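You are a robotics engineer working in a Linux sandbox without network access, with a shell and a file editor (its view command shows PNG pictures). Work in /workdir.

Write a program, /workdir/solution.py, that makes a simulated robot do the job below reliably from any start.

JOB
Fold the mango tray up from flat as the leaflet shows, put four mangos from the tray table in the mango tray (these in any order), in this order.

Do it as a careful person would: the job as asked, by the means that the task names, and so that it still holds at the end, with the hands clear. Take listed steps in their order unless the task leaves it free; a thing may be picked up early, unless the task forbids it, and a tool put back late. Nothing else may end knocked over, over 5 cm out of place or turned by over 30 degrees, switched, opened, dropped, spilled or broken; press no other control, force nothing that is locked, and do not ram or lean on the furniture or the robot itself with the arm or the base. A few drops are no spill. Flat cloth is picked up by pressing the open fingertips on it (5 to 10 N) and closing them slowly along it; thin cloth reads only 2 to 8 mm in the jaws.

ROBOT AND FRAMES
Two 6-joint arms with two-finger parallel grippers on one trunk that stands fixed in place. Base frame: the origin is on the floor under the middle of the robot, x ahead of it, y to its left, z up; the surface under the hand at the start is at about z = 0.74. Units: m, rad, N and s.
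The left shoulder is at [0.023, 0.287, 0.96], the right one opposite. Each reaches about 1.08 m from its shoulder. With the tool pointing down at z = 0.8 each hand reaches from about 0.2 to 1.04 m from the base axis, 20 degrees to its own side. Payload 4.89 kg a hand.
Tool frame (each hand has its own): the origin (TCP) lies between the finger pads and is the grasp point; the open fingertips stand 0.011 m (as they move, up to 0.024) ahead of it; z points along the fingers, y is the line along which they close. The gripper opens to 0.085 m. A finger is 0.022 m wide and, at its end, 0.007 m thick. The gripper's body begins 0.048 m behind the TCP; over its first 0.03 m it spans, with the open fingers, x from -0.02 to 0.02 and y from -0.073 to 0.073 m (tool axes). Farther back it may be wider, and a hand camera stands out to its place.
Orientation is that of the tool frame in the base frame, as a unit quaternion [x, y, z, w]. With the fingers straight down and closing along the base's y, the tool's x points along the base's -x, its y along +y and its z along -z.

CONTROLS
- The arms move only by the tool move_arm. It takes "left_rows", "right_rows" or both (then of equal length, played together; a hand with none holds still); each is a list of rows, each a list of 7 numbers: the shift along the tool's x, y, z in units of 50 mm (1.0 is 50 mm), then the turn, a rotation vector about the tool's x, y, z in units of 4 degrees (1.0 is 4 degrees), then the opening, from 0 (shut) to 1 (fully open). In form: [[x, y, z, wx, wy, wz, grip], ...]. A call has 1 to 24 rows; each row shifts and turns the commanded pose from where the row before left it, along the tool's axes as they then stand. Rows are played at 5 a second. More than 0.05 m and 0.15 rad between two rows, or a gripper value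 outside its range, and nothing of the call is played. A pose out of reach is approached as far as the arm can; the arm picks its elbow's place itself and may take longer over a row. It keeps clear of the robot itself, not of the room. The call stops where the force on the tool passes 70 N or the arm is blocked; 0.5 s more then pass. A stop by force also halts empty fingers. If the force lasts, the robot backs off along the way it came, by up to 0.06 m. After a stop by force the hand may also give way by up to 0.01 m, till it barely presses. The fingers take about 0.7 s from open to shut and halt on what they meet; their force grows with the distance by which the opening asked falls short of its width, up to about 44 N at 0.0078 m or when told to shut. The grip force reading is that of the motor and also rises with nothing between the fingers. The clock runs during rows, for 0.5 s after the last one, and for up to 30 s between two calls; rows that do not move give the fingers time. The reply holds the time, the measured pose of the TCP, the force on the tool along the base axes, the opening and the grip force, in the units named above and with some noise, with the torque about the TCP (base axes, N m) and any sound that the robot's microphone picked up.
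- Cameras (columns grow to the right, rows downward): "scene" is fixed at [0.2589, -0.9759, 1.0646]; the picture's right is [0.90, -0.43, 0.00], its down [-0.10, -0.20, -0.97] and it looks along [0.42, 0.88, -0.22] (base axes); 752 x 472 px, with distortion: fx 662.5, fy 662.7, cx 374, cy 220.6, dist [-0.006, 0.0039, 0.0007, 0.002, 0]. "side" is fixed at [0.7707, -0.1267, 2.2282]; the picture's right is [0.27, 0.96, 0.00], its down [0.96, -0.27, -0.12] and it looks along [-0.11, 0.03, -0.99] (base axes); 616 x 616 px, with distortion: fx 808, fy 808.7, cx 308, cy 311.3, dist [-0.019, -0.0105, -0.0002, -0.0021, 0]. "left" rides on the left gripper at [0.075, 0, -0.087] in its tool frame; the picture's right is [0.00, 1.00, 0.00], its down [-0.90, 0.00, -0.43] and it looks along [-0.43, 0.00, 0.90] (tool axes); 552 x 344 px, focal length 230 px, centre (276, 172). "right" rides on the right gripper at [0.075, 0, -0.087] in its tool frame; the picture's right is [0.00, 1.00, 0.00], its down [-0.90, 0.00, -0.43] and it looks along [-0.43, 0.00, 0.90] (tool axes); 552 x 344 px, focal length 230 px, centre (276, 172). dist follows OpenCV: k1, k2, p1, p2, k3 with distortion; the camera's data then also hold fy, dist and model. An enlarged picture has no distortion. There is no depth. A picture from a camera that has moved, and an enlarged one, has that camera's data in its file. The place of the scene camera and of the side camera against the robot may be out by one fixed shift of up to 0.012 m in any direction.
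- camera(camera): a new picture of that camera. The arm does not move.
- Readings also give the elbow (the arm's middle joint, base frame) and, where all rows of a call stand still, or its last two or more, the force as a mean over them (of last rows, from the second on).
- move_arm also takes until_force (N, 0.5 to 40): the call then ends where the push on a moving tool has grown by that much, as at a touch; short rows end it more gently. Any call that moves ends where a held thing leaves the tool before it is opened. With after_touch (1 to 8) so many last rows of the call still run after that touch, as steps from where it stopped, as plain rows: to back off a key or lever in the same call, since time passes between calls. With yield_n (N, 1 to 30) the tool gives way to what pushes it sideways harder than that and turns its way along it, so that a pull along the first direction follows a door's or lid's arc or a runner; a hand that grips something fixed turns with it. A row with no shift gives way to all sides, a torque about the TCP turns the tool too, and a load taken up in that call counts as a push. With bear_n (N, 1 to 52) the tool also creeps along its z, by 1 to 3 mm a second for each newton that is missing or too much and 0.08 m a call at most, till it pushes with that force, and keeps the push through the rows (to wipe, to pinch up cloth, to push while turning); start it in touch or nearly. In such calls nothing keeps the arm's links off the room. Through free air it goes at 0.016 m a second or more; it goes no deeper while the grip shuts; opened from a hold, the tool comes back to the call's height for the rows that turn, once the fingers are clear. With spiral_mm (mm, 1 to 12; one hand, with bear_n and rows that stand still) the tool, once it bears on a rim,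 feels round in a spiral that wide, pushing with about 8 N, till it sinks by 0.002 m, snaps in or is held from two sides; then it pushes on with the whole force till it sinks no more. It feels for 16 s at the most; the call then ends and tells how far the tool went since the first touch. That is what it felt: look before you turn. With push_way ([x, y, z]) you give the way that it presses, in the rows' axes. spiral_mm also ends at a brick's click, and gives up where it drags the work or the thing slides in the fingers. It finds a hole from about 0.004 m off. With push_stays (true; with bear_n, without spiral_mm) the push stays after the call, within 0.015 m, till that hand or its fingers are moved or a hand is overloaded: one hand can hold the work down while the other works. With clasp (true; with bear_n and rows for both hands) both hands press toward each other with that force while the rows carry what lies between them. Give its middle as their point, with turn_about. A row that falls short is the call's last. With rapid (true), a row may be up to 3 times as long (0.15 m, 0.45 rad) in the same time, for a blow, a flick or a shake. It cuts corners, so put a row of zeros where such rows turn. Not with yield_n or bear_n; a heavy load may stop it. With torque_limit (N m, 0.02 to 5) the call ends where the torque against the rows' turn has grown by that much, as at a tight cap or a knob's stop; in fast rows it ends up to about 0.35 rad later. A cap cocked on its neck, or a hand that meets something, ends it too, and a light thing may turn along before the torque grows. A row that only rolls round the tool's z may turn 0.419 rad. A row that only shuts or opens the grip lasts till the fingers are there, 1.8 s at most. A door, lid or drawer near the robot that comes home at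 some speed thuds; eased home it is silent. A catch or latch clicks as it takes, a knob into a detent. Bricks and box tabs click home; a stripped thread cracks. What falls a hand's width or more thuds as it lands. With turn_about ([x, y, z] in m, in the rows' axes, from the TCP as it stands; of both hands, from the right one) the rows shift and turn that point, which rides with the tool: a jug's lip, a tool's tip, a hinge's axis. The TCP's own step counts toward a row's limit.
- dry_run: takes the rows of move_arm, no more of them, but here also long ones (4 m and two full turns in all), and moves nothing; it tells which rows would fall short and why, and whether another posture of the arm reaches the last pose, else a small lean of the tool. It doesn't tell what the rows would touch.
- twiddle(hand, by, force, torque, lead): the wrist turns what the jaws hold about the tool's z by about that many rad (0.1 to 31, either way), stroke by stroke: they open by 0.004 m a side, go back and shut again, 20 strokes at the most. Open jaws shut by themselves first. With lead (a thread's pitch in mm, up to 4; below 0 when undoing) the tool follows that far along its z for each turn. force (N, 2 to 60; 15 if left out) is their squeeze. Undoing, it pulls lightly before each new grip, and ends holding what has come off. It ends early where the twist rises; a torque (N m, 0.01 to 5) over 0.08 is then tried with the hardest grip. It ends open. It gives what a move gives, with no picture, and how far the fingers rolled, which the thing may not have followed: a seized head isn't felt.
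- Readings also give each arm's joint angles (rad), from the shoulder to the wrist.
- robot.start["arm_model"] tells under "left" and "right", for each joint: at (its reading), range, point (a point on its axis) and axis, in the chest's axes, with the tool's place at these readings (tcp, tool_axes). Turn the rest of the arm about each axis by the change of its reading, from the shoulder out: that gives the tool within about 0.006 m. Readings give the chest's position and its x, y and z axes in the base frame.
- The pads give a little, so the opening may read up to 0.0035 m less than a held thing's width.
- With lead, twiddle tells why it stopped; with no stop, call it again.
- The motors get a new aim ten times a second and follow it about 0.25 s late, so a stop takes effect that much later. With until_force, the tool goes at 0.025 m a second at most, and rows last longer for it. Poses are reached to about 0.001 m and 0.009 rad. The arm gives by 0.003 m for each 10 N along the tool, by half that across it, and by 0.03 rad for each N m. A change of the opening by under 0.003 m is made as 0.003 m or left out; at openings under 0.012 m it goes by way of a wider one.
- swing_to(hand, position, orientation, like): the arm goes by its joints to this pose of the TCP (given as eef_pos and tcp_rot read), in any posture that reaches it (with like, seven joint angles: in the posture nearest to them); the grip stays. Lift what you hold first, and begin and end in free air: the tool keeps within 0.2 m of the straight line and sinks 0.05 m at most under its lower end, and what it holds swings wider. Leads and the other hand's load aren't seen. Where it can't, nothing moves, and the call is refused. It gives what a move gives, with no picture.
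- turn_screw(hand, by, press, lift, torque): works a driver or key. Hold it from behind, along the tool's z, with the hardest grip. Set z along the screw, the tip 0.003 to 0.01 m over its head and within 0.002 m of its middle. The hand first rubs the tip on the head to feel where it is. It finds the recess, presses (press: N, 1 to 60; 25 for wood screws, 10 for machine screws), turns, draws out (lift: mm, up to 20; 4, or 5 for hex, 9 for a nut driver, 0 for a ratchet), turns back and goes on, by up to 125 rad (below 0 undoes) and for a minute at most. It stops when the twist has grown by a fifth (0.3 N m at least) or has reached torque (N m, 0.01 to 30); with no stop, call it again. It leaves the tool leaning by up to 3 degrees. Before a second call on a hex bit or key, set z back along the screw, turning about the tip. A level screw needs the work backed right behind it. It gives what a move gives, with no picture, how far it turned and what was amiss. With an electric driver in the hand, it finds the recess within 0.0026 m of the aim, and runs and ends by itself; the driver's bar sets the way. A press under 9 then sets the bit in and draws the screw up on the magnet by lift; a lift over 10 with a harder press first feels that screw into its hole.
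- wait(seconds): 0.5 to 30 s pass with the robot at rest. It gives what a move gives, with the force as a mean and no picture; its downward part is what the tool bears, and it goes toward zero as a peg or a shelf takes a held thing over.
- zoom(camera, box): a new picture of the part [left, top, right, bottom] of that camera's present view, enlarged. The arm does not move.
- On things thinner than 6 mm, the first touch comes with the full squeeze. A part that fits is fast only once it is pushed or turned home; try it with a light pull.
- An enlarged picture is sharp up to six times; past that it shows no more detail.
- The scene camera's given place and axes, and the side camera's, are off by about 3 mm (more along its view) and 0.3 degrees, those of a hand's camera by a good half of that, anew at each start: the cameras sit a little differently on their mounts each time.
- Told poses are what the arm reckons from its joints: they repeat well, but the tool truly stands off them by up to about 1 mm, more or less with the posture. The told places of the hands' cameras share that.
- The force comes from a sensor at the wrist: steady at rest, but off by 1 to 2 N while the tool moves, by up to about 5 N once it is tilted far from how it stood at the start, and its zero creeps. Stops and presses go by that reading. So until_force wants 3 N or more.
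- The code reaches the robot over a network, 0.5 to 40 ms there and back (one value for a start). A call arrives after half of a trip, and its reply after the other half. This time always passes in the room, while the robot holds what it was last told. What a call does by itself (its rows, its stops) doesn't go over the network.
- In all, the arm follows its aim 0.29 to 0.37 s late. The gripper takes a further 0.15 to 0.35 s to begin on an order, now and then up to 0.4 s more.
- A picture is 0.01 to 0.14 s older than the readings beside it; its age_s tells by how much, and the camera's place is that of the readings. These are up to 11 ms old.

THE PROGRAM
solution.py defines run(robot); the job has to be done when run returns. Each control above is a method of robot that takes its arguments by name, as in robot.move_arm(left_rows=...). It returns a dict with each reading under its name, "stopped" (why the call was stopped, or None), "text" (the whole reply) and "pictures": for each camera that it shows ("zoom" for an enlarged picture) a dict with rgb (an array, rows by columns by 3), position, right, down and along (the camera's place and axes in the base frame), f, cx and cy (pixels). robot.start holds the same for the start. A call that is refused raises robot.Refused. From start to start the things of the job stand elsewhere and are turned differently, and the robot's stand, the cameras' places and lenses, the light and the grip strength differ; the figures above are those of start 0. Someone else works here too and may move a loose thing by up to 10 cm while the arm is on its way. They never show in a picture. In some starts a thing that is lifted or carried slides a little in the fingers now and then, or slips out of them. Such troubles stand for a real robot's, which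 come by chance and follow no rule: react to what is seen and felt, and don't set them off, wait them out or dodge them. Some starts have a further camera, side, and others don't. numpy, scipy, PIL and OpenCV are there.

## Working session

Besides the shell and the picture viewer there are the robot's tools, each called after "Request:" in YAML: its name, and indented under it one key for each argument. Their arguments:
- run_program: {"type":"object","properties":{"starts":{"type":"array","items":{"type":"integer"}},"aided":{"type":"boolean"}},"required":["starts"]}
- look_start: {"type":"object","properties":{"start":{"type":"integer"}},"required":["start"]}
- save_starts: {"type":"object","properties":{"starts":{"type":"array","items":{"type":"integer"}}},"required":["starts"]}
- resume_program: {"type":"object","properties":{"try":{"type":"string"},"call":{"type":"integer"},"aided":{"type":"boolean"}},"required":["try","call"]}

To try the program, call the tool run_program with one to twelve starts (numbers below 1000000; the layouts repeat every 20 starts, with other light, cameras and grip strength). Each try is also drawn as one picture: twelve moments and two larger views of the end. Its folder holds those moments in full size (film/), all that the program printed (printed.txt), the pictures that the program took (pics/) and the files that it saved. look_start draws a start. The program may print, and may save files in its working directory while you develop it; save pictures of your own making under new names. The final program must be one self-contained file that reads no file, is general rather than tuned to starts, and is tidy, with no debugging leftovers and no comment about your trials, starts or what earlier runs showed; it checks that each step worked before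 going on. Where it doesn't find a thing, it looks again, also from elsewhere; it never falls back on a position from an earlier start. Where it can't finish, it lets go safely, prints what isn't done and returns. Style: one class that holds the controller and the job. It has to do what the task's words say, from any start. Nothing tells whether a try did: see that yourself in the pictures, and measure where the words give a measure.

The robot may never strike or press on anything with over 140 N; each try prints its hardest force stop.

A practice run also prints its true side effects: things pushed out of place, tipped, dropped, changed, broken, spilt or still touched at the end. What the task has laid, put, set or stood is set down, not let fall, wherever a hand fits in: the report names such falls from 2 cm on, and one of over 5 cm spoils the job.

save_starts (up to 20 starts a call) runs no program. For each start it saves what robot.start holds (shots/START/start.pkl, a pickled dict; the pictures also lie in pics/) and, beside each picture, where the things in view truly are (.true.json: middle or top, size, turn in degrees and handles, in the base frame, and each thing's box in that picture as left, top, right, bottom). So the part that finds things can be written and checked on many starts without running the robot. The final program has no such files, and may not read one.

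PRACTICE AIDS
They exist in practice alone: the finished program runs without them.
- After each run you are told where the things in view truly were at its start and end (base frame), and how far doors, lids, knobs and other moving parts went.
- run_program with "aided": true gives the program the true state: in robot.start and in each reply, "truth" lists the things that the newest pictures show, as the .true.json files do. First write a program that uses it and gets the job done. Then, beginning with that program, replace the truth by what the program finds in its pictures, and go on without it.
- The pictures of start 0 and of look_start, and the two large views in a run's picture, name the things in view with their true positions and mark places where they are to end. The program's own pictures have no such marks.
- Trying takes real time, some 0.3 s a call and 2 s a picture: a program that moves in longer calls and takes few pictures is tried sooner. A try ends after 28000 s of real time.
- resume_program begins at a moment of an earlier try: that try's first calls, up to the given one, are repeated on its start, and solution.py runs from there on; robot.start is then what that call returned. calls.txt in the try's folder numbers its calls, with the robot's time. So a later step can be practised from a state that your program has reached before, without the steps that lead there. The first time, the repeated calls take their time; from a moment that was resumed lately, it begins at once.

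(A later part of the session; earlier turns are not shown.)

```bash
cd /workdir; sed -n 1,520p dev/job.py
```

```text
"""Fold the flat mango tray up and lay four mangos in it.

Tray axes: the origin is on the table under the middle of the floor, x runs across the
tray away from the robot, y along it to the left, z up. "side" (+1 back, -1 front) names
a long wall and "end" (+1 left, -1 right) an end wall. Lengths are in m, angles in degrees.
"""
import cv2
import numpy as np
from scipy.optimize import minimize
from scipy.spatial.transform import Rotation

X, Y, Z = np.eye(3)
DOWN = np.diag([-1.0, 1.0, -1.0])
HAND = {1: "left", -1: "right"}

# The blank, measured between its creases.
CARD = 0.003
WALL_X, WALL_HEIGHT = 0.0765, 0.0685
EAR_Y = 0.1448
EAR_OUTLINE = ((0.003, 0), (0.0667, 0), (0.063, 0.048), (0.0505, 0.072), (0.004, 0.072))
END_Y, FLAP_TIP = 0.1474, 0.2905
END_PANELS = ((0.0696, 0.077, 0.077), (0.0065, 0.074, 0.0735), (0.067, 0.0735, 0.0705))
END_MIDDLE, INSIDE_Y = 0.1442, 0.139

# The mangos.
MANGOS = 4
MANGO_RADIUS, MANGO_CORE, MANGO_Z = 0.03, 0.028, 0.026
NET_AREA = 0.005
LOOSE_GAP, HOLD_GAP, HELD_WIDTH = 0.0625, 0.0505, 0.054
SLOT, SLANT = 0.083, 20.0

# The hands.
FULL_GAP = 0.085
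FINGER_HALF, FINGER_THICK = 0.011, 0.007
TIP_AHEAD = ((0, 0.021, 0.043, 0.064, 0.075, 0.085), (0.0236, 0.0239, 0.022, 0.0179, 0.0148, 0.0109))
STIFFNESS = 2800.0
HOVER, CARRY = 0.095, 0.11
PIN_Y, PIN_LEAN = 0.035, 26.0
TRIES = 5

# The arms: shoulder to wrist when stretched, and the offsets of the three wrist joints.
ARM_LENGTH, WRIST_ASIDE, WRIST_AHEAD, WRIST_BEHIND = 0.817, 0.127, 0.1, 0.242

# The inner fingertip's path at an end wall as (y, z, lean, gap, tilt). The shut fingers go under the
# flap and raise it. Then the jaws fork it: the inner finger rolls the inner wall over and down, while
# the outer one keeps the outer wall upright. The tilt brings the palm's edge over the wall's top.
RAISE_PATH = ((0.296, 0.008, 14, 0, 0), (0.277, 0.026, 22, 0, 0), (0.246, 0.026, 36, 0, 0), (0.229, 0.05, 38, 0, 0),
              (0.212, 0.07, 38, 0, 0))
ROLL_PATH = ((0.194, 0.083, 40, 0.072, 0), (0.163, 0.095, 42, 0.072, 0), (0.124, 0.1, 42, 0.07, 0),
             (0.105, 0.0925, 32, 0.061, 0), (0.1004, 0.078, 20, 0.056, 8), (0.1013, 0.063, 10, 0.05, 16),
             (0.1062, 0.0485, 0, 0.044, 24), (0.1157, 0.034, 0, 0.0345, 24), (0.118, 0.02, 0, 0.032, 24))


class MangoTrayJob:
    """A step that goes wrong raises RuntimeError; the hands then withdraw, look and try again."""

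    def __init__(self, robot):
        self.robot = robot
        self.readings = robot.start
        self.aim = {hand: (*self.measured(hand), 1.0) for hand in HAND.values()}
        self.zero = {}
        self.clicks = {1: 0, -1: 0}
        self.end_in_work = 1
        self.holder = self.carrier = None
        self.origin, self.yaw = np.array([0.6, 0.0, 0.74]), 0.0
        self.table_felt = False
        self.shape = {("wall", side): 0 for side in HAND}
        self.shape.update({("ear", side, end): 0 for side in HAND for end in HAND})
        self.shape.update({("end", end): (0, 0, 0) for end in HAND})
        self.views = []

    # ------------------------------------------------------------------ frames and poses

    @staticmethod
    def turn(axis, degrees):
        return Rotation.from_rotvec(axis * np.radians(degrees)).as_matrix()

    @staticmethod
    def polar(radius, degrees):
        return radius * np.cos(np.radians(degrees)), radius * np.sin(np.radians(degrees))

    @property
    def axes(self):
        return self.turn(Z, self.yaw)

    def in_tray(self, points):
        return (points - self.origin) @ self.axes

    def pose(self, x, y, z, lean=0.0, gap=0.0, roll=0.0, tilt=0.0):
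        """Tool pose with the fingertips' middle at a tray point.

        At roll 0 the jaws close along y, the camera is on the robot's side, and lean tips
        the gripper's body toward +y, tilt toward +x. Roll turns all that about the vertical.
        """
        tool = self.turn(Z, self.yaw + roll) @ self.turn(X, -lean) @ self.turn(Y, tilt) @ DOWN
        tips = self.origin + self.axes @ np.array([x, y, z])
        return tips - tool[:, 2] * np.interp(gap, *TIP_AHEAD), tool, gap / FULL_GAP

    def measured(self, hand):
        return (np.array(self.readings[f"{hand}_eef_pos"]),
                Rotation.from_quat(self.readings[f"{hand}_tcp_rot"]).as_matrix())

    def gap(self, hand):
        return self.readings[f"{hand}_finger_gap"]

    def tips(self, hand):
        position, tool = self.measured(hand)
        return self.in_tray(position + tool[:, 2] * np.interp(self.gap(hand), *TIP_AHEAD))

    def force(self, hand):
        """Force on the tool in tray axes, counted from the last tare."""
        return (np.array(self.readings[f"{hand}_contact_force"]) - self.zero.get(hand, 0.0)) @ self.axes

    def tare(self, *hands):
        for hand in hands:
            self.zero[hand] = np.array(self.readings[f"{hand}_contact_force"])

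    def shifted(self, hand, shift=(0, 0, 0), gap=None):
        position, tool, grip = self.aim[hand]
        return position + self.axes @ np.asarray(shift, float), tool, grip if gap is None else gap / FULL_GAP

    def slack(self, hand, pose):
        """How much farther the arm could stretch in a pose."""
        position, tool, _ = pose
        shoulder = np.add(self.robot.start["chest position"], self.robot.start["arm_model"][hand]["point"][0])
        wrist = position - tool[:, 2] * WRIST_BEHIND - shoulder
        aside = np.arcsin(min(1.0, WRIST_ASIDE / np.hypot(*wrist[:2])))
        heading = np.arctan2(wrist[1], wrist[0]) + np.sign(shoulder[1]) * aside
        ahead = np.array([np.cos(heading), np.sin(heading), 0.0])
        pitch = np.arctan2(tool[:, 2] @ ahead, -tool[2, 2])
        out, up = wrist @ ahead - WRIST_AHEAD * np.cos(pitch), wrist[2] - WRIST_AHEAD * np.sin(pitch)
        return ARM_LENGTH - np.hypot(out, up)

    def within_reach(self, hand, pose):
        """The pose, tipped about the fingertips toward the shoulder as far as the arm's length demands."""
        position, tool, grip = pose
        ahead = np.interp(grip * FULL_GAP, *TIP_AHEAD)
        tips = position + tool[:, 2] * ahead
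        axis = np.cross(tips - self.robot.start["arm_model"][hand]["point"][0], Z)
        for angle in range(1, 36):
            if self.slack(hand, pose) > 0.01:
                break
            tipped = self.turn(axis / np.linalg.norm(axis), angle) @ tool
            pose = (tips - tipped[:, 2] * ahead, tipped, grip)
        return pose

    # ------------------------------------------------------------------ motion

    def listen(self, reply):
        for line in reply.get("text", "").splitlines():
            if line.startswith("heard"):
                self.clicks[self.end_in_work] += line.count("click")
        return reply

    def resync(self):
        self.aim = {hand: (*self.measured(hand), aim[2]) for hand, aim in self.aim.items()}

    def rows(self, hand, path, step):
        rows = []
        for pose in path:
            target, goal_tool, grip = self.within_reach(hand, pose)
            position, tool, _ = self.aim[hand]
            shift, twist = target - position, Rotation.from_matrix(tool.T @ goal_tool).as_rotvec()
            count = max(1, int(np.ceil(max(np.linalg.norm(shift) / step, np.linalg.norm(twist) / 0.145))))
            for _ in range(count):
                row = (*(tool.T @ shift / count / 0.05), *(np.degrees(twist / count) / 4), np.clip(grip, 0, 1))
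                rows.append([float(value) for value in row])
                tool = tool @ Rotation.from_rotvec(twist / count).as_matrix()
            self.aim[hand] = (target, goal_tool, grip)
        return rows

    def attempt(self, paths, step=0.048, guard=None, rest=0):
        """Run the hands through their poses. Returns why the robot stopped early, or None."""
        rows = {hand: self.rows(hand, path, step) for hand, path in paths.items()}
        count = max(map(len, rows.values())) + rest
        for own in rows.values():
            own += [[0.0] * 6 + own[-1][6:]] * (count - len(own))
        options = {"until_force": guard} if guard else {}
        for first in range(0, count, 24):
            batch = {f"{hand}_rows": own[first:first + 24] for hand, own in rows.items()}
            try:
                self.readings = self.listen(self.robot.move_arm(**batch, **options))
                stopped = self.readings["stopped"]
            except self.robot.Refused as refusal:
                stopped = str(refusal)
            if stopped:
                self.resync()
                return stopped
        return None

    def move(self, paths, **options):
        stopped = self.attempt(paths, **options)
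        if stopped:
            raise RuntimeError(stopped)

    def travel(self, paths):
        """Move through free air, come to rest and make sure that the hands got there."""
        self.move(paths, rest=1)
        for hand in paths:
            position, tool = self.measured(hand)
            miss = np.linalg.norm(position - self.aim[hand][0])
            self.aim[hand] = (position, tool, self.aim[hand][2])
            if miss > 0.015:
                raise RuntimeError(f"the {hand} hand fell short of its aim")

    def grip(self, hand, gap):
        return self.attempt({hand: [self.shifted(hand, gap=gap)]}, rest=2)

    def press(self, wanted, rounds=5, tolerance=2.0):
        """Shift the aims till the tools bear the wanted forces; None leaves an axis alone."""
        for _ in range(rounds):
            paths = {}
            for hand, goal in wanted.items():
                missing = np.nan_to_num(np.array(goal, float) - self.force(hand))
                if np.linalg.norm(missing) > tolerance:
                    paths[hand] = [self.shifted(hand, -0.85 * missing / STIFFNESS)]
            if not paths:
                return
            self.move(paths, step=0.004)

    def withdraw(self):
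        """Let go of the card and lift the hands straight up, last the one that pins the floor."""
        for hand in sorted(HAND.values(), key=lambda hand: hand == self.holder):
            if 0.002 < self.gap(hand) < 0.04:
                self.grip(hand, 0.045)
            self.lift(hand, 0.15)
        self.holder = None

    def lift(self, hand, height):
        for _ in range(3):
            position, tool = self.measured(hand)
            rise = height - self.tips(hand)[2]
            if rise > 0.02:
                self.attempt({hand: [(position + Z * part, tool, self.aim[hand][2]) for part in (0.003, rise)]})

    # ------------------------------------------------------------------ pictures

    def view(self, picture):
        """Sort a picture's pixels. "card" runs from +1 on green card to -1 on bare table."""
        rgb = cv2.GaussianBlur(picture["rgb"].astype(np.float32) / 255, (0, 0), 0.8)
        hue, colour, light = cv2.split(cv2.cvtColor(rgb, cv2.COLOR_RGB2HSV))
        greenness = (rgb[..., 1] - rgb[..., 0]) / (rgb[..., 1] + rgb[..., 0] + 0.01)
        brown = (hue > 15) & (hue < 47) & (colour > 0.26) & (light > 0.2)
        wood_hue, wood_colour, wood_light, wood_green = (
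            [np.median(plane[brown]) for plane in (hue, colour, light, greenness)]
            if brown.sum() > 500 else (33, 0.4, 0.6, -0.1))
        vivid = colour > np.where(light > 0.95, 0.85 * wood_colour, 0.42)
        yellow = (hue > wood_hue + 13) & (hue < 85) & vivid & (light > 0.15)
        net = cv2.morphologyEx(yellow.astype(np.uint8), cv2.MORPH_CLOSE, np.ones((7, 7)))
        net = cv2.morphologyEx(net, cv2.MORPH_OPEN, np.ones((5, 5)))
        card = np.clip((greenness - wood_green - 0.13) / 0.09, -1, 1)
        green = (card > 0) & (hue < 175) & (colour > 0.2) & (light > 0.08)
        wood = (card <= 0) & (hue > 12) & (hue < 100) & (colour > 0.66 * wood_colour) & (light > 0.33 * wood_light)
        card = (card * ((green | wood) & (net == 0))).astype(np.float32)
        view = {"eye": np.array(picture["position"]), "card": card,
                "net": self.solid_patches(net, yellow & (light > 0.27 * wood_light)),
                "axes": np.array([picture["right"], picture["down"], picture["along"]]),
                "f": picture["f"], "centre": np.array([picture["cx"], picture["cy"]]) - 0.5}
        for finger in self.fingers():
            if np.all((finger - view["eye"]) @ view["axes"][2] > 0.02):
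                cv2.fillConvexPoly(card, cv2.convexHull(np.rint(self.project(view, finger)).astype(np.int32)), 0)
        return view

    @staticmethod
    def solid_patches(mask, sure):
        """The patches of a mask that are well filled with sure pixels, unlike the print on the tray's walls."""
        _, labels = cv2.connectedComponents(mask)
        solid = np.bincount(labels.ravel(), sure.ravel()) > 0.45 * np.bincount(labels.ravel())
        return mask * solid[labels]

    def fingers(self):
        """The corners of a box round each finger pad."""
        for hand in HAND.values():
            position, tool = self.measured(hand)
            half, ahead = self.gap(hand) / 2, np.interp(self.gap(hand), *TIP_AHEAD)
            for side in HAND:
                corners = [(x, side * y, z) for x in (-0.013, 0.013) for y in (half - 0.002, half + 0.01)
                           for z in (ahead + 0.002, ahead - 0.045)]
                yield position + np.array(corners) @ tool.T

    def look(self, *hands):
        self.views = [self.view(self.listen(self.robot.camera(camera=hand))["pictures"][hand])
                      for hand in hands or HAND.values()]

    @staticmethod
    def project(view, points):
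        local = (points - view["eye"]) @ view["axes"].T
        return view["centre"] + view["f"] * local[..., :2] / np.maximum(local[..., 2:], 0.01)

    def card_at(self, view, points):
        column, row = np.moveaxis(np.rint(self.project(view, points)).astype(int) + 1, -1, 0)
        padded = np.pad(view["card"], 1)
        return padded[np.clip(row, 0, padded.shape[0] - 1), np.clip(column, 0, padded.shape[1] - 1)]

    # ------------------------------------------------------------------ finding the tray

    def panels(self, shape):
        """Outlines of the tray's panels in tray axes, for given crease angles."""
        middle = Z * CARD / 2
        outlines = [[middle + X * x * WALL_X + Y * y * END_Y for x, y in ((1, 1), (1, -1), (-1, -1), (-1, 1))]]
        for side in HAND:
            cos, sin = self.polar(1, shape["wall", side])
            foot, up, inward = middle + X * side * WALL_X, X * side * cos + Z * sin, Z * cos - X * side * sin
            outlines.append([foot + up * h * WALL_HEIGHT + Y * y * EAR_Y
                             for h, y in ((0, 1), (1, 1), (1, -1), (0, -1))])
            for end in HAND:
                cos, sin = self.polar(1, shape["ear", side, end])
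                outlines.append([foot + Y * end * (EAR_Y + r * cos) + inward * r * sin + up * h
                                 for h, r in EAR_OUTLINE])
        for end in HAND:
            near = middle + Y * end * END_Y
            for (length, wide, narrow), angle in zip(END_PANELS, np.cumsum(shape["end", end])):
                out, up = self.polar(length, angle)
                far = near + Y * end * out + Z * up
                outlines.append([near - X * wide, near + X * wide, far + X * narrow, far - X * narrow])
                near = far
        return [np.array(outline) for outline in outlines]

    def faces(self, view, shape):
        """The panels' faces that are turned toward a camera."""
        eye, faces = self.in_tray(view["eye"]), []
        for outline in self.panels(shape):
            normal = np.cross(outline[1] - outline[0], outline[2] - outline[1])
            normal *= np.sign(normal @ (eye - outline[0])) / np.linalg.norm(normal)
            faces.append(outline + normal * CARD / 2)
        return faces

    def silhouette(self, view, faces, origin, yaw):
        """The share of each pixel that the tray covers."""
        height, width = view["card"].shape
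        mask, axes = np.zeros((2 * height, 2 * width), np.uint8), self.turn(Z, yaw)
        for face in faces:
            corners = 2 * self.project(view, origin + face @ axes.T) + 0.5
            cv2.fillConvexPoly(mask, np.rint(16 * corners).astype(np.int32), 255, shift=4)
        return cv2.resize(mask, (width, height), interpolation=cv2.INTER_AREA).astype(np.float32) / 255

    def agreement(self, faces, origin, yaw):
        """Green covered less table covered, if the tray stood there."""
        return sum(float(np.vdot(self.silhouette(view, own, origin, yaw), view["card"]))
                   for view, own in zip(self.views, faces))

    def fit_tray(self):
        """Refine the tray's place. Returns whether it then matches the pictures."""
        faces = [self.faces(view, self.shape) for view in self.views]
        for reach in (0.012, 0.003):
            axes = self.axes

            def place(change):
                return self.origin + axes[:, :2] @ change[:2], self.yaw + 250 * change[2]

            simplex = np.vstack([np.zeros(3), reach * np.eye(3)])
            best = minimize(lambda change: -self.agreement(faces, *place(change)), np.zeros(3), method="Nelder-Mead",
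                            options={"initial_simplex": simplex, "xatol": 3e-4, "fatol": np.inf, "maxfev": 120})
            self.origin, self.yaw = place(best.x)
        return self.misfit(faces) < 0.2

    def score(self, shape):
        return self.agreement([self.faces(view, shape) for view in self.views], self.origin, self.yaw)

    def fit_walls(self):
        """Measure the long walls that stand while no end wall holds them. Returns whether there are any."""
        free = [side for side in HAND if any(self.shape["ear", side, end] for end in HAND)
                and not any(map(self.is_rolled, HAND))]
        for side in free:
            self.shape["wall", side] = max(range(60, 91, 2),
                                           key=lambda angle: self.score({**self.shape, ("wall", side): angle}))
        return bool(free)

    def is_rolled(self, end):
        return self.shape["end", end][0] == 90

    def misfit(self, faces):
        """The share of wrong pixels in bands just inside and just outside the tray's outline."""
        right = wrong = 0
        for view, own in zip(self.views, faces):
            mask = (self.silhouette(view, own, self.origin, self.yaw) > 0.5).astype(np.uint8)
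            depth = cv2.distanceTransform(mask, cv2.DIST_L2, 3) - cv2.distanceTransform(1 - mask, cv2.DIST_L2, 3)
            height = view["eye"][2] - self.origin[2]
            beyond = np.abs(depth) * height / view["f"] - (0.003 + 0.01 * height)
            votes = (np.sign(depth) * view["card"])[(beyond > 0) & (beyond < 0.012)]
            right, wrong = right + (votes > 0.5).sum(), wrong + (votes < -0.5).sum()
        return 2 * wrong / (right + wrong) if right > 1000 else 1.0

    def search_tray(self, reach, swing):
        """Try a grid of places and turns round the present estimate and refine the best."""
        points = []
        for outline in self.panels(self.shape):
            first, second = outline[1] - outline[0], outline[-1] - outline[0]
            shares = [(np.arange(count) + 0.5) / count
                      for count in (round(np.linalg.norm(edge) / 0.022) for edge in (first, second))]
            points += [outline[0] + a * first + b * second for a in shares[0] for b in shares[1]]
        steps = np.arange(-reach, reach + 0.001, 0.015)
        origins = self.origin + np.array([(x, y, 0) for x in steps for y in steps])
        yaws = self.yaw + np.arange(-swing, swing + 1, 6)
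        scores = [sum(self.card_at(view, origins[:, None] + np.array(points) @ self.turn(Z, yaw).T).sum(axis=1)
                      for view in self.views) for yaw in yaws]
        turn, place = np.unravel_index(np.argmax(scores), np.shape(scores))
        self.origin, self.yaw = origins[place], yaws[turn]
        return self.fit_tray()

    def overview(self, x, y, spread=0.2):
        """Look down with both hands, from either side of a place on the table."""
        self.attempt({hand: [(np.array([np.clip(x, 0.38, 0.74), y + end * spread, self.origin[2] + 0.32]), DOWN, 0.0)]
                      for end, hand in HAND.items()}, rest=1)
        self.resync()
        self.look()

    def survey(self, stages=({},), spread=0.2):
        """Find the tray from above. Returns which of the given stages it has reached.

        Where the pictures hardly tell, as with an ear seen on its edge, the last stage is taken.
        """
        origin, yaw = self.origin, self.yaw
        for dx, dy in ((0, 0), (-0.12, 0.08), (0.12, -0.08)):
            self.overview(origin[0] - 0.04 + dx, origin[1] + dy, spread)
            for reach in (0, 0.15, 0.33):
                self.origin, self.yaw = origin, yaw
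                if reach:
                    self.search_tray(reach, 48)
                start, fits = (self.origin, self.yaw), []
                for stage, angles in enumerate(stages):
                    self.origin, self.yaw = start
                    self.shape.update(angles)
                    matches = self.fit_tray()
                    if self.fit_walls():
                        matches = self.fit_tray()
                    if matches:
                        score = self.score(self.shape) + 150 * (stage == len(stages) - 1)
                        fits.append((score, stage, self.origin, self.yaw, dict(self.shape)))
                if fits:
                    _, stage, self.origin, self.yaw, self.shape = max(fits)
                    return stage
        self.origin, self.yaw = origin, yaw
        raise RuntimeError("the tray is not to be seen")

    def confirm_tray(self):
        """Look once more from close by, in case the tray has been moved."""
        origin, yaw = self.origin, self.yaw
        self.look()
        if not self.fit_tray() or np.linalg.norm(self.origin - origin) > 0.01 or abs(self.yaw - yaw) > 3:
            self.origin, self.yaw = origin, yaw
            raise RuntimeError("the tray is not where it was")

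    # ------------------------------------------------------------------ finding mangos

    def split(self, points, areas):
        """Cut a patch of touching nets into one piece for each. In the tray they lie side by side along y."""
        pieces = max(1, int(areas.sum() / NET_AREA + 0.45))
        along = Y if self.is_inside(points.mean(axis=0)) else np.linalg.eigh(np.cov(points.T, aweights=areas))[1][:, -1]
        order = np.argsort(points @ along)
        piece = np.minimum(np.cumsum(areas[order]) / areas.sum() * pieces, pieces - 0.5).astype(int)
        return [order[piece == index] for index in range(pieces)]

    def mangos_in(self, view):
        """Mangos by their yellow nets: place and heading in tray axes, and how much is seen."""
        count, labels = cv2.connectedComponents(view["net"])
        found = []
        for label in range(1, count):
            pixels = np.argwhere(labels == label)[:, ::-1]
            rays = np.column_stack([(pixels - view["centre"]) / view["f"], np.ones(len(pixels))]) @ view["axes"]
            if len(pixels) < 60 or rays[:, 2].max() > -0.1:
                continue
            depths = (self.origin[2] + MANGO_Z - view["eye"][2]) / rays[:, 2]
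            areas = (depths / view["f"]) ** 2 / np.linalg.norm(rays, axis=1)
            points = self.in_tray(view["eye"] + rays * depths[:, None])
            for own in self.split(points, areas):
                centre = np.average(points[own], axis=0, weights=areas[own])
                sight = centre - self.in_tray(view["eye"])
                across = points[own] - np.outer(points[own] @ sight, sight) / (sight @ sight)
                axis = np.linalg.eigh(np.cov(across.T, aweights=areas[own]))[1][:, -1]
                axis = axis - sight * axis[2] / sight[2]
                heading = (np.degrees(np.arctan2(axis[1], axis[0])) + self.yaw + 90) % 180 - 90 - self.yaw
                if areas[own].sum() > 0.25 * NET_AREA and np.linalg.norm(centre) < 0.7:
                    found.append({"at": centre[:2], "heading": heading, "seen": areas[own].sum() / NET_AREA,
                                  "range": np.linalg.norm(sight)})
        return found

    def mangos(self):
        """Each mango in the latest pictures once, from the view that shows it best."""
        found = []
        sightings = [mango for view in self.views for mango in self.mangos_in(view)]
        for mango in sorted(sightings, key=lambda mango: mango["range"] + max(0, 0.8 - mango["seen"])):
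            if all(np.linalg.norm(mango["at"] - other["at"]) > 0.042 for other in found):
                found.append(mango)
        return found

    @staticmethod
    def is_inside(at):
        return abs(at[0]) < WALL_X and abs(at[1]) < INSIDE_Y

    def is_packed(self, mango):
        return self.is_inside(mango["at"]) and abs(mango["heading"]) < 40

    def core(self, at, heading):
        """Points along a mango's axis; its body lies within MANGO_RADIUS of them."""
        return at + np.outer(np.linspace(-1, 1, 5), self.polar(MANGO_CORE, heading))

    # ------------------------------------------------------------------ handling mangos

    def detour(self, start, goal, height, **options):
        """A path between tray points that keeps on the robot's side of the leaflet."""
        ahead = np.array(self.polar(1, -self.yaw))
        corners = [point - ahead * max(0.0, point @ ahead - 0.07) for point in (np.asarray(start), np.asarray(goal))]
        return [self.pose(*point, height, **options)
                for point, corner in ((corners[0], start), (corners[1], goal))
                if np.linalg.norm(point - corner) > 0.03 and np.linalg.norm(np.subtract(goal, start)) > 0.15]

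    def room_beside(self, mango, side):
        """How much more room than an upright open jaw needs there is on one side of a mango."""
        spots = self.core(mango["at"], mango["heading"])[1:4] + self.polar(side * 0.04, mango["heading"] + 90)
        beyond = np.abs(spots) - (WALL_X, END_Y)
        from_walls = np.linalg.norm(np.maximum(beyond, 0), axis=1) - np.minimum(beyond.max(axis=1), 0)
        from_mangos = [np.linalg.norm(spots[:, None] - self.core(other["at"], other["heading"]), axis=2).min()
                       for other in self.mangos() if np.linalg.norm(other["at"] - mango["at"]) > 0.02]
        return min(from_walls.min() - 0.035, min(from_mangos, default=1) - MANGO_RADIUS - 0.015)

    def ease_wall_off(self, hand, mango, side):
        """Reach over a mango with shut fingers and push the tray's wall a finger's breadth away from it."""
        near, far = (mango["at"] + self.polar(side * reach, mango["heading"] + 90) for reach in (0.0, 0.045))
        over, low, pushed = (self.pose(*at, z, -side * SLANT, 0.0, mango["heading"])
```

```bash
cd /workdir; sed -n 520,1000p dev/job.py
```

```text
        over, low, pushed = (self.pose(*at, z, -side * SLANT, 0.0, mango["heading"])
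                             for at, z in ((near, 0.12), (near, 0.062), (far, 0.062)))
        self.move({hand: [over]}, rest=4)
        self.move({hand: [low]}, guard=6)
        self.attempt({hand: [pushed]}, guard=12)
        self.move({hand: [low, over]})

    def surround(self, hand, mango):
        """Lower the open jaws round a mango, leaning away from whatever crowds it on one side."""
        room = {side: self.room_beside(mango, side) for side in HAND}
        tight = min(room, key=room.get)
        lean = -tight * SLANT if room[tight] < 0 < room[-tight] else 0.0
        if lean and not self.is_inside(mango["at"]):
            self.ease_wall_off(hand, mango, tight)
        gap, depth, guard = (0.068, 0.008, 10) if room[tight] < 0 else (0.08, 0.012, 6)
        position, tool, _ = self.pose(*mango["at"], MANGO_Z, lean, HELD_WIDTH, mango["heading"])
        clear, above, around = ((position + tool[:, 2] * ahead, tool, gap / FULL_GAP)
                                for ahead in (-0.09, -0.035, depth))
        if lean:
            self.move({hand: [clear]}, rest=4)
        self.move({hand: [above]}, guard=8 if room[tight] < 0 else None)
        if self.attempt({hand: [around]}, guard=guard) and self.tips(hand)[2] > MANGO_Z + 0.002:
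            raise RuntimeError("a finger met something on its way round a mango")

    def pick(self, mango):
        """Grip a mango across its middle and lift it. Returns the hand and its heading."""
        hand = HAND[1 if mango["at"] @ self.polar(1, 90 - self.yaw) > 0 else -1]
        for _ in range(4):
            over = self.pose(*mango["at"], 0.15, gap=FULL_GAP, roll=mango["heading"])
            self.travel({hand: self.detour(self.tips(hand)[:2], mango["at"], 0.25, gap=FULL_GAP) + [over]})
            self.look(hand)
            loose = [other for other in self.mangos() if not self.is_packed(other)]
            nearest = min(loose, key=lambda other: np.linalg.norm(other["at"] - mango["at"]), default=None)
            if nearest is None or np.linalg.norm(nearest["at"] - mango["at"]) > 0.16:
                raise RuntimeError("a mango is not where it was")
            settled = np.linalg.norm(nearest["at"] - mango["at"]) < 0.02 and nearest["seen"] > 0.75
            mango = nearest
            if settled:
                break
        else:
            raise RuntimeError("a mango cannot be seen whole")
        self.surround(hand, mango)
        for gap in (LOOSE_GAP, HOLD_GAP):
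            self.grip(hand, gap)
        self.carrier = hand
        if not self.holds(hand):
            self.carrier = None
            self.grip(hand, FULL_GAP)
            raise RuntimeError("the jaws closed on nothing")
        self.move({hand: [self.shifted(hand, Z * rise) for rise in (0.01, CARRY - self.tips(hand)[2])]}, step=0.03)
        return hand, mango["heading"]

    def holds(self, hand):
        return hand == self.carrier and self.readings[f"{hand}_gripper_force"] > 3

    def carry(self, hand, at, **options):
        grip, gap = self.aim[hand][2], self.gap(hand)
        path = self.detour(self.tips(hand)[:2], at, CARRY, gap=gap, roll=options.get("roll", 0))
        path.append(self.pose(*at, CARRY, gap=gap, **options))
        self.travel({hand: [(position, tool, grip) for position, tool, _ in path]})
        if not self.holds(hand):
            raise RuntimeError("a mango slipped out of the jaws")

    def set_down(self, hand, at, floor, lean=0.0, roll=0.0):
        """Lower the held mango till it bears on the floor, and let go."""
        grip, gap = self.aim[hand][2], self.gap(hand)
        x, y = at[0], at[1] - 0.008 * np.sin(np.radians(lean))
        above, below = (self.pose(x, y, floor + z, lean, gap, roll)[:2] + (grip,) for z in (0.085, 0.008))
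        self.move({hand: [above]})
        self.attempt({hand: [below]}, guard=5)
        if self.holds(hand) and self.tips(hand)[2] > floor + 0.034:
            self.move({hand: [self.shifted(hand, Z * (CARRY - self.tips(hand)[2]))]})
            raise RuntimeError("a mango met something on its way down")
        self.release(hand)

    def release(self, hand):
        """Open a little and draw the fingers out along their length."""
        self.grip(hand, LOOSE_GAP)
        self.carrier = None
        position, tool, grip = self.aim[hand]
        self.attempt({hand: [(position - tool[:, 2] * back, tool, grip) for back in (0.015, 0.03, 0.05, 0.11)]})

    def clearance(self, at, heading):
        """Room between a mango and all that the card and the fingers still have to sweep."""
        boxes = [(WALL_X + WALL_HEIGHT + 0.003, 0.219), (0.18, 0.03)]
        core = self.core(at, heading)
        if not self.is_rolled(1 if at[1] > 0 else -1):
            boxes += [(WALL_X, FLAP_TIP + 0.005), (0.016, FLAP_TIP + 0.036)]
        return min(np.linalg.norm(np.maximum(np.abs(core) - box, 0), axis=1).min() for box in boxes) - MANGO_RADIUS

    def free_spot(self, mango):
        """The nearest place for a mango where there is bare table all round."""
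        steps = np.arange(-0.22, 0.221, 0.01)
        shifts = sorted(((x, y) for x in steps for y in steps), key=lambda shift: np.hypot(*shift))
        ring = np.array([self.polar(radius, angle) for radius in (0.03, 0.06) for angle in range(0, 360, 30)])
        for at in mango["at"] + np.array(shifts):
            if self.clearance(at, mango["heading"]) < 0.025:
                continue
            spots = (self.core(at, mango["heading"])[:, None] + ring).reshape(-1, 2)
            points = self.origin + spots @ self.axes[:, :2].T
            bare = np.any([self.card_at(view, points) < -0.5 for view in self.views], axis=0)
            own = np.linalg.norm(spots[:, None] - self.core(mango["at"], mango["heading"]), axis=2).min(axis=1) < 0.045
            if np.mean(bare | own) > 0.93:
                return at
        raise RuntimeError("there is no free place for a mango that lies in the way")

    def make_room(self):
        """Set aside every mango that lies in the way of the folding."""
        for _ in range(2 * MANGOS):
            blockers = [mango for mango in self.mangos() if self.clearance(mango["at"], mango["heading"]) < 0.002]
            if not blockers:
                return
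            spot = self.free_spot(blockers[0])
            hand, heading = self.pick(blockers[0])
            self.carry(hand, spot, roll=heading)
            self.set_down(hand, spot, 0.0, roll=heading)
            self.survey()
        raise RuntimeError("a mango stays in the way")

    def gaps(self, packed):
        """The free stretches along the tray as rows of (low y, high y), from right to left."""
        cores = [self.core(mango["at"], mango["heading"])[:, 1] for mango in packed]
        spans = sorted((core.min() - MANGO_RADIUS, core.max() + MANGO_RADIUS) for core in cores)
        return np.reshape([-INSIDE_Y, *np.ravel(spans), INSIDE_Y], (-1, 2))

    @staticmethod
    def next_slot(gaps, end):
        """Where the next mango goes, as (y, lean): the ends first, leaning clear of the wall."""
        for near in (end, -end):
            if np.ptp(gaps[-1 if near > 0 else 0]) > SLOT:
                return near * (INSIDE_Y - 0.044), -near * SLANT
        low, high = max(gaps, key=np.ptp)
        if high - low > 0.115:
            return (high - 0.038 if end > 0 else low + 0.038), -end * 10.0
        return (low + high) / 2, 0.0

    def stand_aside(self, end):
        self.travel({HAND[end]: [(self.origin + np.array([-0.06, end * 0.33, 0.32]), DOWN, 0.0)]})

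    def part_mangos(self, gaps):
        """Put the shut fingers between the packed mangos and roll these toward the ends."""
        index = 1 + np.argmax(np.ptp(gaps[1:-1], axis=1))
        middle = gaps[index].mean()
        end = max(HAND, key=lambda end: self.slack(HAND[end], self.pose(0.0, middle, 0.03)))
        hand = HAND[end]
        self.stand_aside(-end)
        self.travel({hand: [self.pose(0.0, middle, CARRY)]})
        self.confirm_tray()
        self.move({hand: [self.pose(0.0, middle, 0.07)]})
        self.move({hand: [self.pose(0.0, middle, 0.022)]}, guard=8)
        for near, count in ((-1, index), (1, len(gaps) - 1 - index)):
            reach = INSIDE_Y - 2 * MANGO_RADIUS * count - FINGER_THICK - 0.001
            self.attempt({hand: [self.pose(0.0, near * reach, 0.022)]}, guard=8)
        self.move({hand: [self.pose(0.0, middle, z) for z in (0.03, CARRY)]}, step=0.02)

    def find_loose_mango(self):
        x, y = self.origin[:2]
        for place in (None, (x - 0.2, y, 0.35), (x + 0.1, y, 0.42), (x - 0.04, y, 0.5)):
            if place:
                self.overview(*place)
            loose = [mango for mango in self.mangos() if not self.is_packed(mango)]
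            if loose:
                return loose
        raise RuntimeError("no further mango is to be seen")

    def pack_one(self, packed):
        filled = sum(np.sign(mango["at"][1]) for mango in packed)
        mango = min(self.find_loose_mango(),
                    key=lambda mango: np.linalg.norm(mango["at"]) + 0.1 * filled * np.sign(mango["at"][1]))
        end = 1 if mango["at"] @ self.polar(1, 90 - self.yaw) > 0 else -1
        y, lean = self.next_slot(self.gaps(packed), end)
        self.stand_aside(-end)
        hand, _ = self.pick(mango)
        for _ in range(3):
            self.carry(hand, (0.0, y), lean=lean)
            origin, yaw = self.origin, self.yaw
            self.look()
            if not (self.fit_tray() or self.search_tray(0.15, 48)):
                self.origin, self.yaw = origin, yaw
                raise RuntimeError("the tray is not where it was")
            if np.linalg.norm(self.origin - origin) < 0.01:
                break
        self.set_down(hand, (0.0, y), CARD, lean)

    def put_back(self):
        """Set down on the table whatever mango is still held."""
        for end, hand in HAND.items():
            if self.holds(hand):
                self.move({hand: [self.shifted(hand, Z * (CARRY - self.tips(hand)[2]))]})
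                self.carry(hand, (0.0, end * 0.26))
                self.look()
                spot = self.free_spot({"at": np.array([0.0, end * 0.26]), "heading": 0.0})
                self.carry(hand, spot)
                self.set_down(hand, spot, 0.0)

    def recover(self, task, trouble):
        print(f"{task}: {trouble}.")
        for _ in range(TRIES):
            try:
                return self.put_back()
            except RuntimeError as error:
                print(f"Putting a mango back: {error}.")
        for hand in filter(self.holds, HAND.values()):
            self.attempt({hand: [self.shifted(hand, Z * (0.008 - self.tips(hand)[2]))]}, guard=5)
            self.release(hand)

    def pack(self):
        for _ in range(MANGOS + 2 * TRIES):
            self.survey(spread=0.125)
            inside = [mango for mango in self.mangos() if self.is_inside(mango["at"])]
            if len(inside) >= MANGOS:
                return
            packed = list(filter(self.is_packed, inside))
            try:
                gaps = self.gaps(packed)
                if np.ptp(gaps, axis=1).max() < SLOT:
                    self.part_mangos(gaps)
                else:
                    self.pack_one(packed)
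            except RuntimeError as trouble:
                self.recover("Packing a mango", trouble)
            self.withdraw()
        raise RuntimeError("not all four mangos are in the tray")

    # ------------------------------------------------------------------ folding

    def hold_floor(self, holder, spot, lean, force, worker, above, edge=False):
        """Bring both hands over the tray and pin its floor with one of them.

        The other waits at the tray point "above" (x, y, roll), or with edge stands there on the table.
        """
        x, y, roll = above
        self.travel({holder: [self.pose(*spot, HOVER, lean)], worker: [self.pose(x, y, HOVER, roll=roll)]})
        self.confirm_tray()
        if any(mango["seen"] > 0.75 and self.clearance(mango["at"], mango["heading"]) < -0.004
               for mango in self.mangos()):
            raise RuntimeError("a mango lies in the way")
        if not self.table_felt:
            self.feel_table(worker, x, y)
        paths = {holder: [self.pose(*spot, CARD + 0.006, lean)]}
        if edge:
            paths[worker] = [self.pose(x, y, 0.003, roll=roll)]
        self.move(paths, guard=8, rest=1)
        self.holder = holder
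        self.tare(holder, worker)
        paths = {holder: [self.shifted(holder, -Z * (0.006 + 0.7 * force[2] / STIFFNESS))]}
        wanted = {holder: force}
        if edge:
            paths[worker], wanted[worker] = [self.shifted(worker, -Z * 0.004)], (None, None, 2.5)
        self.move(paths, step=0.004)
        self.press(wanted, rounds=3)
        if self.force(holder)[2] < 0.6 * force[2]:
            raise RuntimeError("the floor is not held")

    def hold_lightly(self, end):
        self.hold_floor(HAND[-end], (0.0, -end * PIN_Y), -end * PIN_LEAN, (None, None, 25),
                        HAND[end], (0.0, end * 0.2, 0))

    def feel_table(self, hand, x, y):
        self.move({hand: [self.pose(x, y, 0.025)]}, guard=8)
        if not self.attempt({hand: [self.pose(x, y, -0.02)]}, step=0.003, guard=3):
            raise RuntimeError("the table was not felt")
        height = self.tips(hand)[2]
        if abs(height) > 0.002:
            self.origin = self.origin + Z * height
        self.table_felt = True
        if abs(height) > 0.002:
            raise RuntimeError("the table's height had to be corrected")

    def lift_edge(self, hand, outward, edge, length, push, angle):
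        """Push a fingertip against a panel's edge and carry the edge up on an arc about its crease."""
        start = self.tips(hand) @ outward
        self.move({hand: [self.shifted(hand, outward * (edge + FINGER_HALF - 0.003 - start))]}, step=0.003)
        goal = np.where(outward != 0, outward * push, np.nan)
        goal[2] = 2.5
        self.press({hand: goal})
        offset = self.tips(hand) @ outward - FINGER_HALF - edge
        if offset < -0.008 or self.force(hand) @ outward < 0.6 * push:
            raise RuntimeError("the finger missed the card's edge")
        self.origin = self.origin + self.axes @ outward * offset
        radius = length - (self.measured(hand)[0] - self.aim[hand][0]) @ self.axes @ outward
        arc = [self.polar(radius, part) for part in np.arange(4, angle + 1, 4)]
        release = [self.polar(length + extra, angle) for extra in (0.006, 0.025)]
        arc, release = ([self.shifted(hand, outward * (out - radius) + Z * up) for out, up in points]
                        for points in (arc, release))
        self.move({hand: arc + release})

    def raise_wall(self, side, stage):
        """Lift a long wall, then fold it nearly flat onto the floor so that it springs back upright."""
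        edge = WALL_X + WALL_HEIGHT
        end = max(HAND, key=lambda end: self.slack(HAND[end], self.pose(side * edge, 0, 0)))
        worker, holder = HAND[end], HAND[-end]
        self.hold_floor(holder, (-side * 0.035, -end * 0.025), -end * 30, (-side * 8, None, 38),
                        worker, (side * (edge + 0.019), -end * 0.015, 0), edge=stage == 0)
        if stage == 0:
            self.lift_edge(worker, X * side, edge, WALL_HEIGHT, 22, 76)

        def finger(x, z):
            return self.pose(side * x, end * 0.06, z)

        def pusher(angle):
            out, up = self.polar(0.057, angle)
            return finger(WALL_X + FINGER_HALF + out, CARD / 2 + up)

        self.move({worker: [finger(0.158, 0.07), finger(0.158, 0.014)]})
        self.move({worker: [finger(0.138, 0.026), finger(0.11, 0.05), *map(pusher, range(80, 171, 10))]}, step=0.012)
        for angle in range(174, 187, 4):
            x, _, z = self.tips(worker)
            if np.degrees(np.arctan2(z - CARD, side * x - FINGER_HALF - WALL_X)) > 161.5 \
                    or np.linalg.norm(self.force(worker)) > 36:
                break
            self.move({worker: [pusher(angle)]})
        if np.linalg.norm(self.force(worker)) < 4:
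            raise RuntimeError("the wall was not under the finger")
        self.move({worker: [*map(pusher, range(160, 69, -15)), finger(0.125, 0.06)]})

    def fold_ears(self, end, _stage):
        """Sweep both ears of an end round to the long walls, so that they spring back square."""
        worker = HAND[end]

        def finger(side, angle, z=0.033):
            (out, inward), (back, aside) = self.polar(0.05, angle), self.polar(0.0125, angle - 90)
            return self.pose(side * (WALL_X - inward - aside), end * (EAR_Y + out + back), z)

        self.hold_lightly(end)
        for side in (-1, 1):
            self.move({worker: [finger(side, -70, HOVER), finger(side, -70, 0.07), finger(side, -70)]})
            sweep = [*range(-55, 171, 15), 178, 178, *range(160, 59, -20)]
            self.move({worker: [finger(side, angle) for angle in sweep] + [finger(side, 60, HOVER)]})
        if end == 1:
            self.square_walls(worker, end)

    def square_walls(self, hand, end):
        """Nudge the long walls upright, so that the ears' tops pass under the end walls."""
        for side in (1, -1):
            outside, beside, against = (self.pose(side * (x + FINGER_HALF), end * 0.09, z)
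                                        for x, z in ((0.105, HOVER), (0.1, 0.055), (0.0745, 0.055)))
            self.move({hand: [outside, beside]})
            self.move({hand: [against, against, beside]}, step=0.007)
            self.move({hand: [outside]})

    def fork(self, end, y, z, lean, gap, tilt):
        """The pose that puts the inner fingertip at a place by an end wall.

        The hand tilts away from the robot, or toward it where the arm is too short for that.
        """
        farthest = self.pose(-0.02, end * INSIDE_Y, 0.02, tilt=ROLL_PATH[-1][-1])
        x, tilt = (-0.02, tilt) if self.slack(HAND[end], farthest) > 0.01 else (0.0, -tilt)
        out, up = self.polar(gap / 2, -lean)
        return self.pose(x if gap else 0.0, end * (y + out), z + up, end * lean, gap, tilt=tilt)

    def fold_end(self, end, stage):
        """Raise an end flap, roll its inner wall over the ears and press the tabs home."""
        worker, holder = HAND[end], HAND[-end]
        self.end_in_work = end
        if min(self.shape["wall", side] for side in HAND) < 79:
            self.hold_lightly(end)
            self.square_walls(worker, end)
            self.withdraw()
            self.survey()
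        self.hold_floor(holder, (0.0, -end * PIN_Y), -end * PIN_LEAN, (None, -end * 4, 36), worker,
                        (0.0, end * (FLAP_TIP + 0.018), -end * 90 if stage == 0 else 0), edge=stage == 0)
        if stage == 0:
            self.lift_edge(worker, Y * end, FLAP_TIP, END_PANELS[2][0] + 0.002, 15, 64)
        if not self.is_rolled(end):
            self.clicks[end] = 0
            self.move({worker: [self.fork(end, 0.306, z, 0, 0, 0) for z in (0.085, 0.008)]})
            self.move({worker: [self.fork(end, *point) for point in RAISE_PATH + ROLL_PATH[:1]]}, step=0.012)
            self.lower_fork(worker, [self.fork(end, *point) for pair in zip(ROLL_PATH, ROLL_PATH[1:])
                                     for point in np.linspace(*pair, 4)[1:]])
        else:
            y, z, *stance = ROLL_PATH[-1]
            self.move({worker: [self.fork(end, y, 0.11, *stance)]})
            self.move({worker: [self.fork(end, y, z, *stance)]}, guard=10)
        self.lift(holder, HOVER)
        try:
            self.lock_end(worker, end)
        except RuntimeError:
            self.attempt({holder: [self.pose(0.0, -end * PIN_Y, CARD, -end * PIN_LEAN)]}, guard=8)
            raise

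    def lower_fork(self, hand, path):
        """Run down a path with the card sliding through the jaws, which the robot may take for a loss."""
        for _ in range(TRIES):
            stopped = self.attempt({hand: path}, step=0.014)
            if not stopped:
                return
            if "left the tool" not in stopped:
                break
            nearest = np.argmin([np.linalg.norm(pose[0] - self.measured(hand)[0]) for pose in path])
            path = path[min(nearest + 1, len(path) - 1):]
        raise RuntimeError(stopped)

    def lock_end(self, hand, end):
        """Pinch the end wall shut, which walks the tabs to their slots, and press its top with the palm."""
        loose = self.aim[hand] = (*self.measured(hand), self.aim[hand][2])
        for force in (28, 34, 38, 42, 42, 46, 46, 46):
            self.grip(hand, 0.0)
            if self.gap(hand) < 2.4 * CARD:
                raise RuntimeError("the end wall is not between the jaws")
            if self.gap(hand) > 0.0125:
                self.attempt({hand: [loose]}, rest=2)
                continue
            self.bear_down(hand, force)
            self.grip(hand, 0.013)
            self.bear_down(hand, force)
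            if self.clicks[end] >= 2:
                self.origin = self.origin + self.axes @ Y * (self.tips(hand)[1] - end * END_MIDDLE)
                self.attempt({hand: [loose]}, rest=2)
                return
        self.attempt({hand: [loose]}, rest=2)
        raise RuntimeError("the tabs did not click home")

    def bear_down(self, hand, force):
        step = 0.0005
        for _ in range(8):
            self.attempt({hand: [self.shifted(hand, -Z * step)]})
            missing = force - self.force(hand)[2]
            if missing < 3:
                return
            step = min(0.005, missing / STIFFNESS)

    def achieve(self, name, step, which, stages):
        """Repeat a folding step till the pictures show its last stage, after a clean run or twice in a row."""
        stage, last = 0, len(stages) - 1
        for _ in range(TRIES):
            try:
                self.make_room()
                step(which, stage)
                self.shape.update(stages[-1])
                trouble = None
            except RuntimeError as error:
                trouble = error
                self.recover(f"Folding the {name}", trouble)
            self.withdraw()
            before, stage = stage, self.survey(stages)
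            if stage == last and (not trouble or before == last):
                return
        raise RuntimeError(f"the {name} could not be folded")

    def fold(self):
        for side, name in ((1, "back wall"), (-1, "front wall")):
            self.achieve(name, self.raise_wall, side,
                         [{("wall", side): wall, ("ear", side, 1): ear, ("ear", side, -1): ear}
                          for wall, ear in ((0, 0), (20, 0), (36, 0), (52, 0), (68, 0), (85, -38))])
        for end in (-1, 1):
            self.achieve(f"{HAND[end]} ears", self.fold_ears, end,
                         [{("ear", 1, end): back, ("ear", -1, end): front}
                          for back, front in ((-38, -38), (-38, 86), (86, -38), (0, 86), (86, 0), (86, 86))])
        for end in HAND:
            self.achieve(f"{HAND[end]} end wall", self.fold_end, end,
                         [{("end", end): angles, ("wall", 1): 88, ("wall", -1): 88}
                          for angles in ((0, 0, 0), (0, 0, 28), (0, 0, 58), (20, 0, 28), (45, 0, 28), (47, 0, 50),
                                         (47, 10, 68), (47, 35, 68), (90, 90, 90))])

    def run(self):
        undone = "the tray is not folded and the mangos are not packed"
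        try:
            self.views = [self.view(self.robot.start["pictures"][hand]) for hand in HAND.values()]
            self.search_tray(0.3, 48)
            self.survey()
            self.fold()
            undone = "the mangos are not all packed"
            self.pack()
            print("The tray is folded and holds four mangos.")
        except RuntimeError as trouble:
            self.recover(f"Giving up, {undone}", trouble)
        self.withdraw()


def run(robot):
    MangoTrayJob(robot).run()
```

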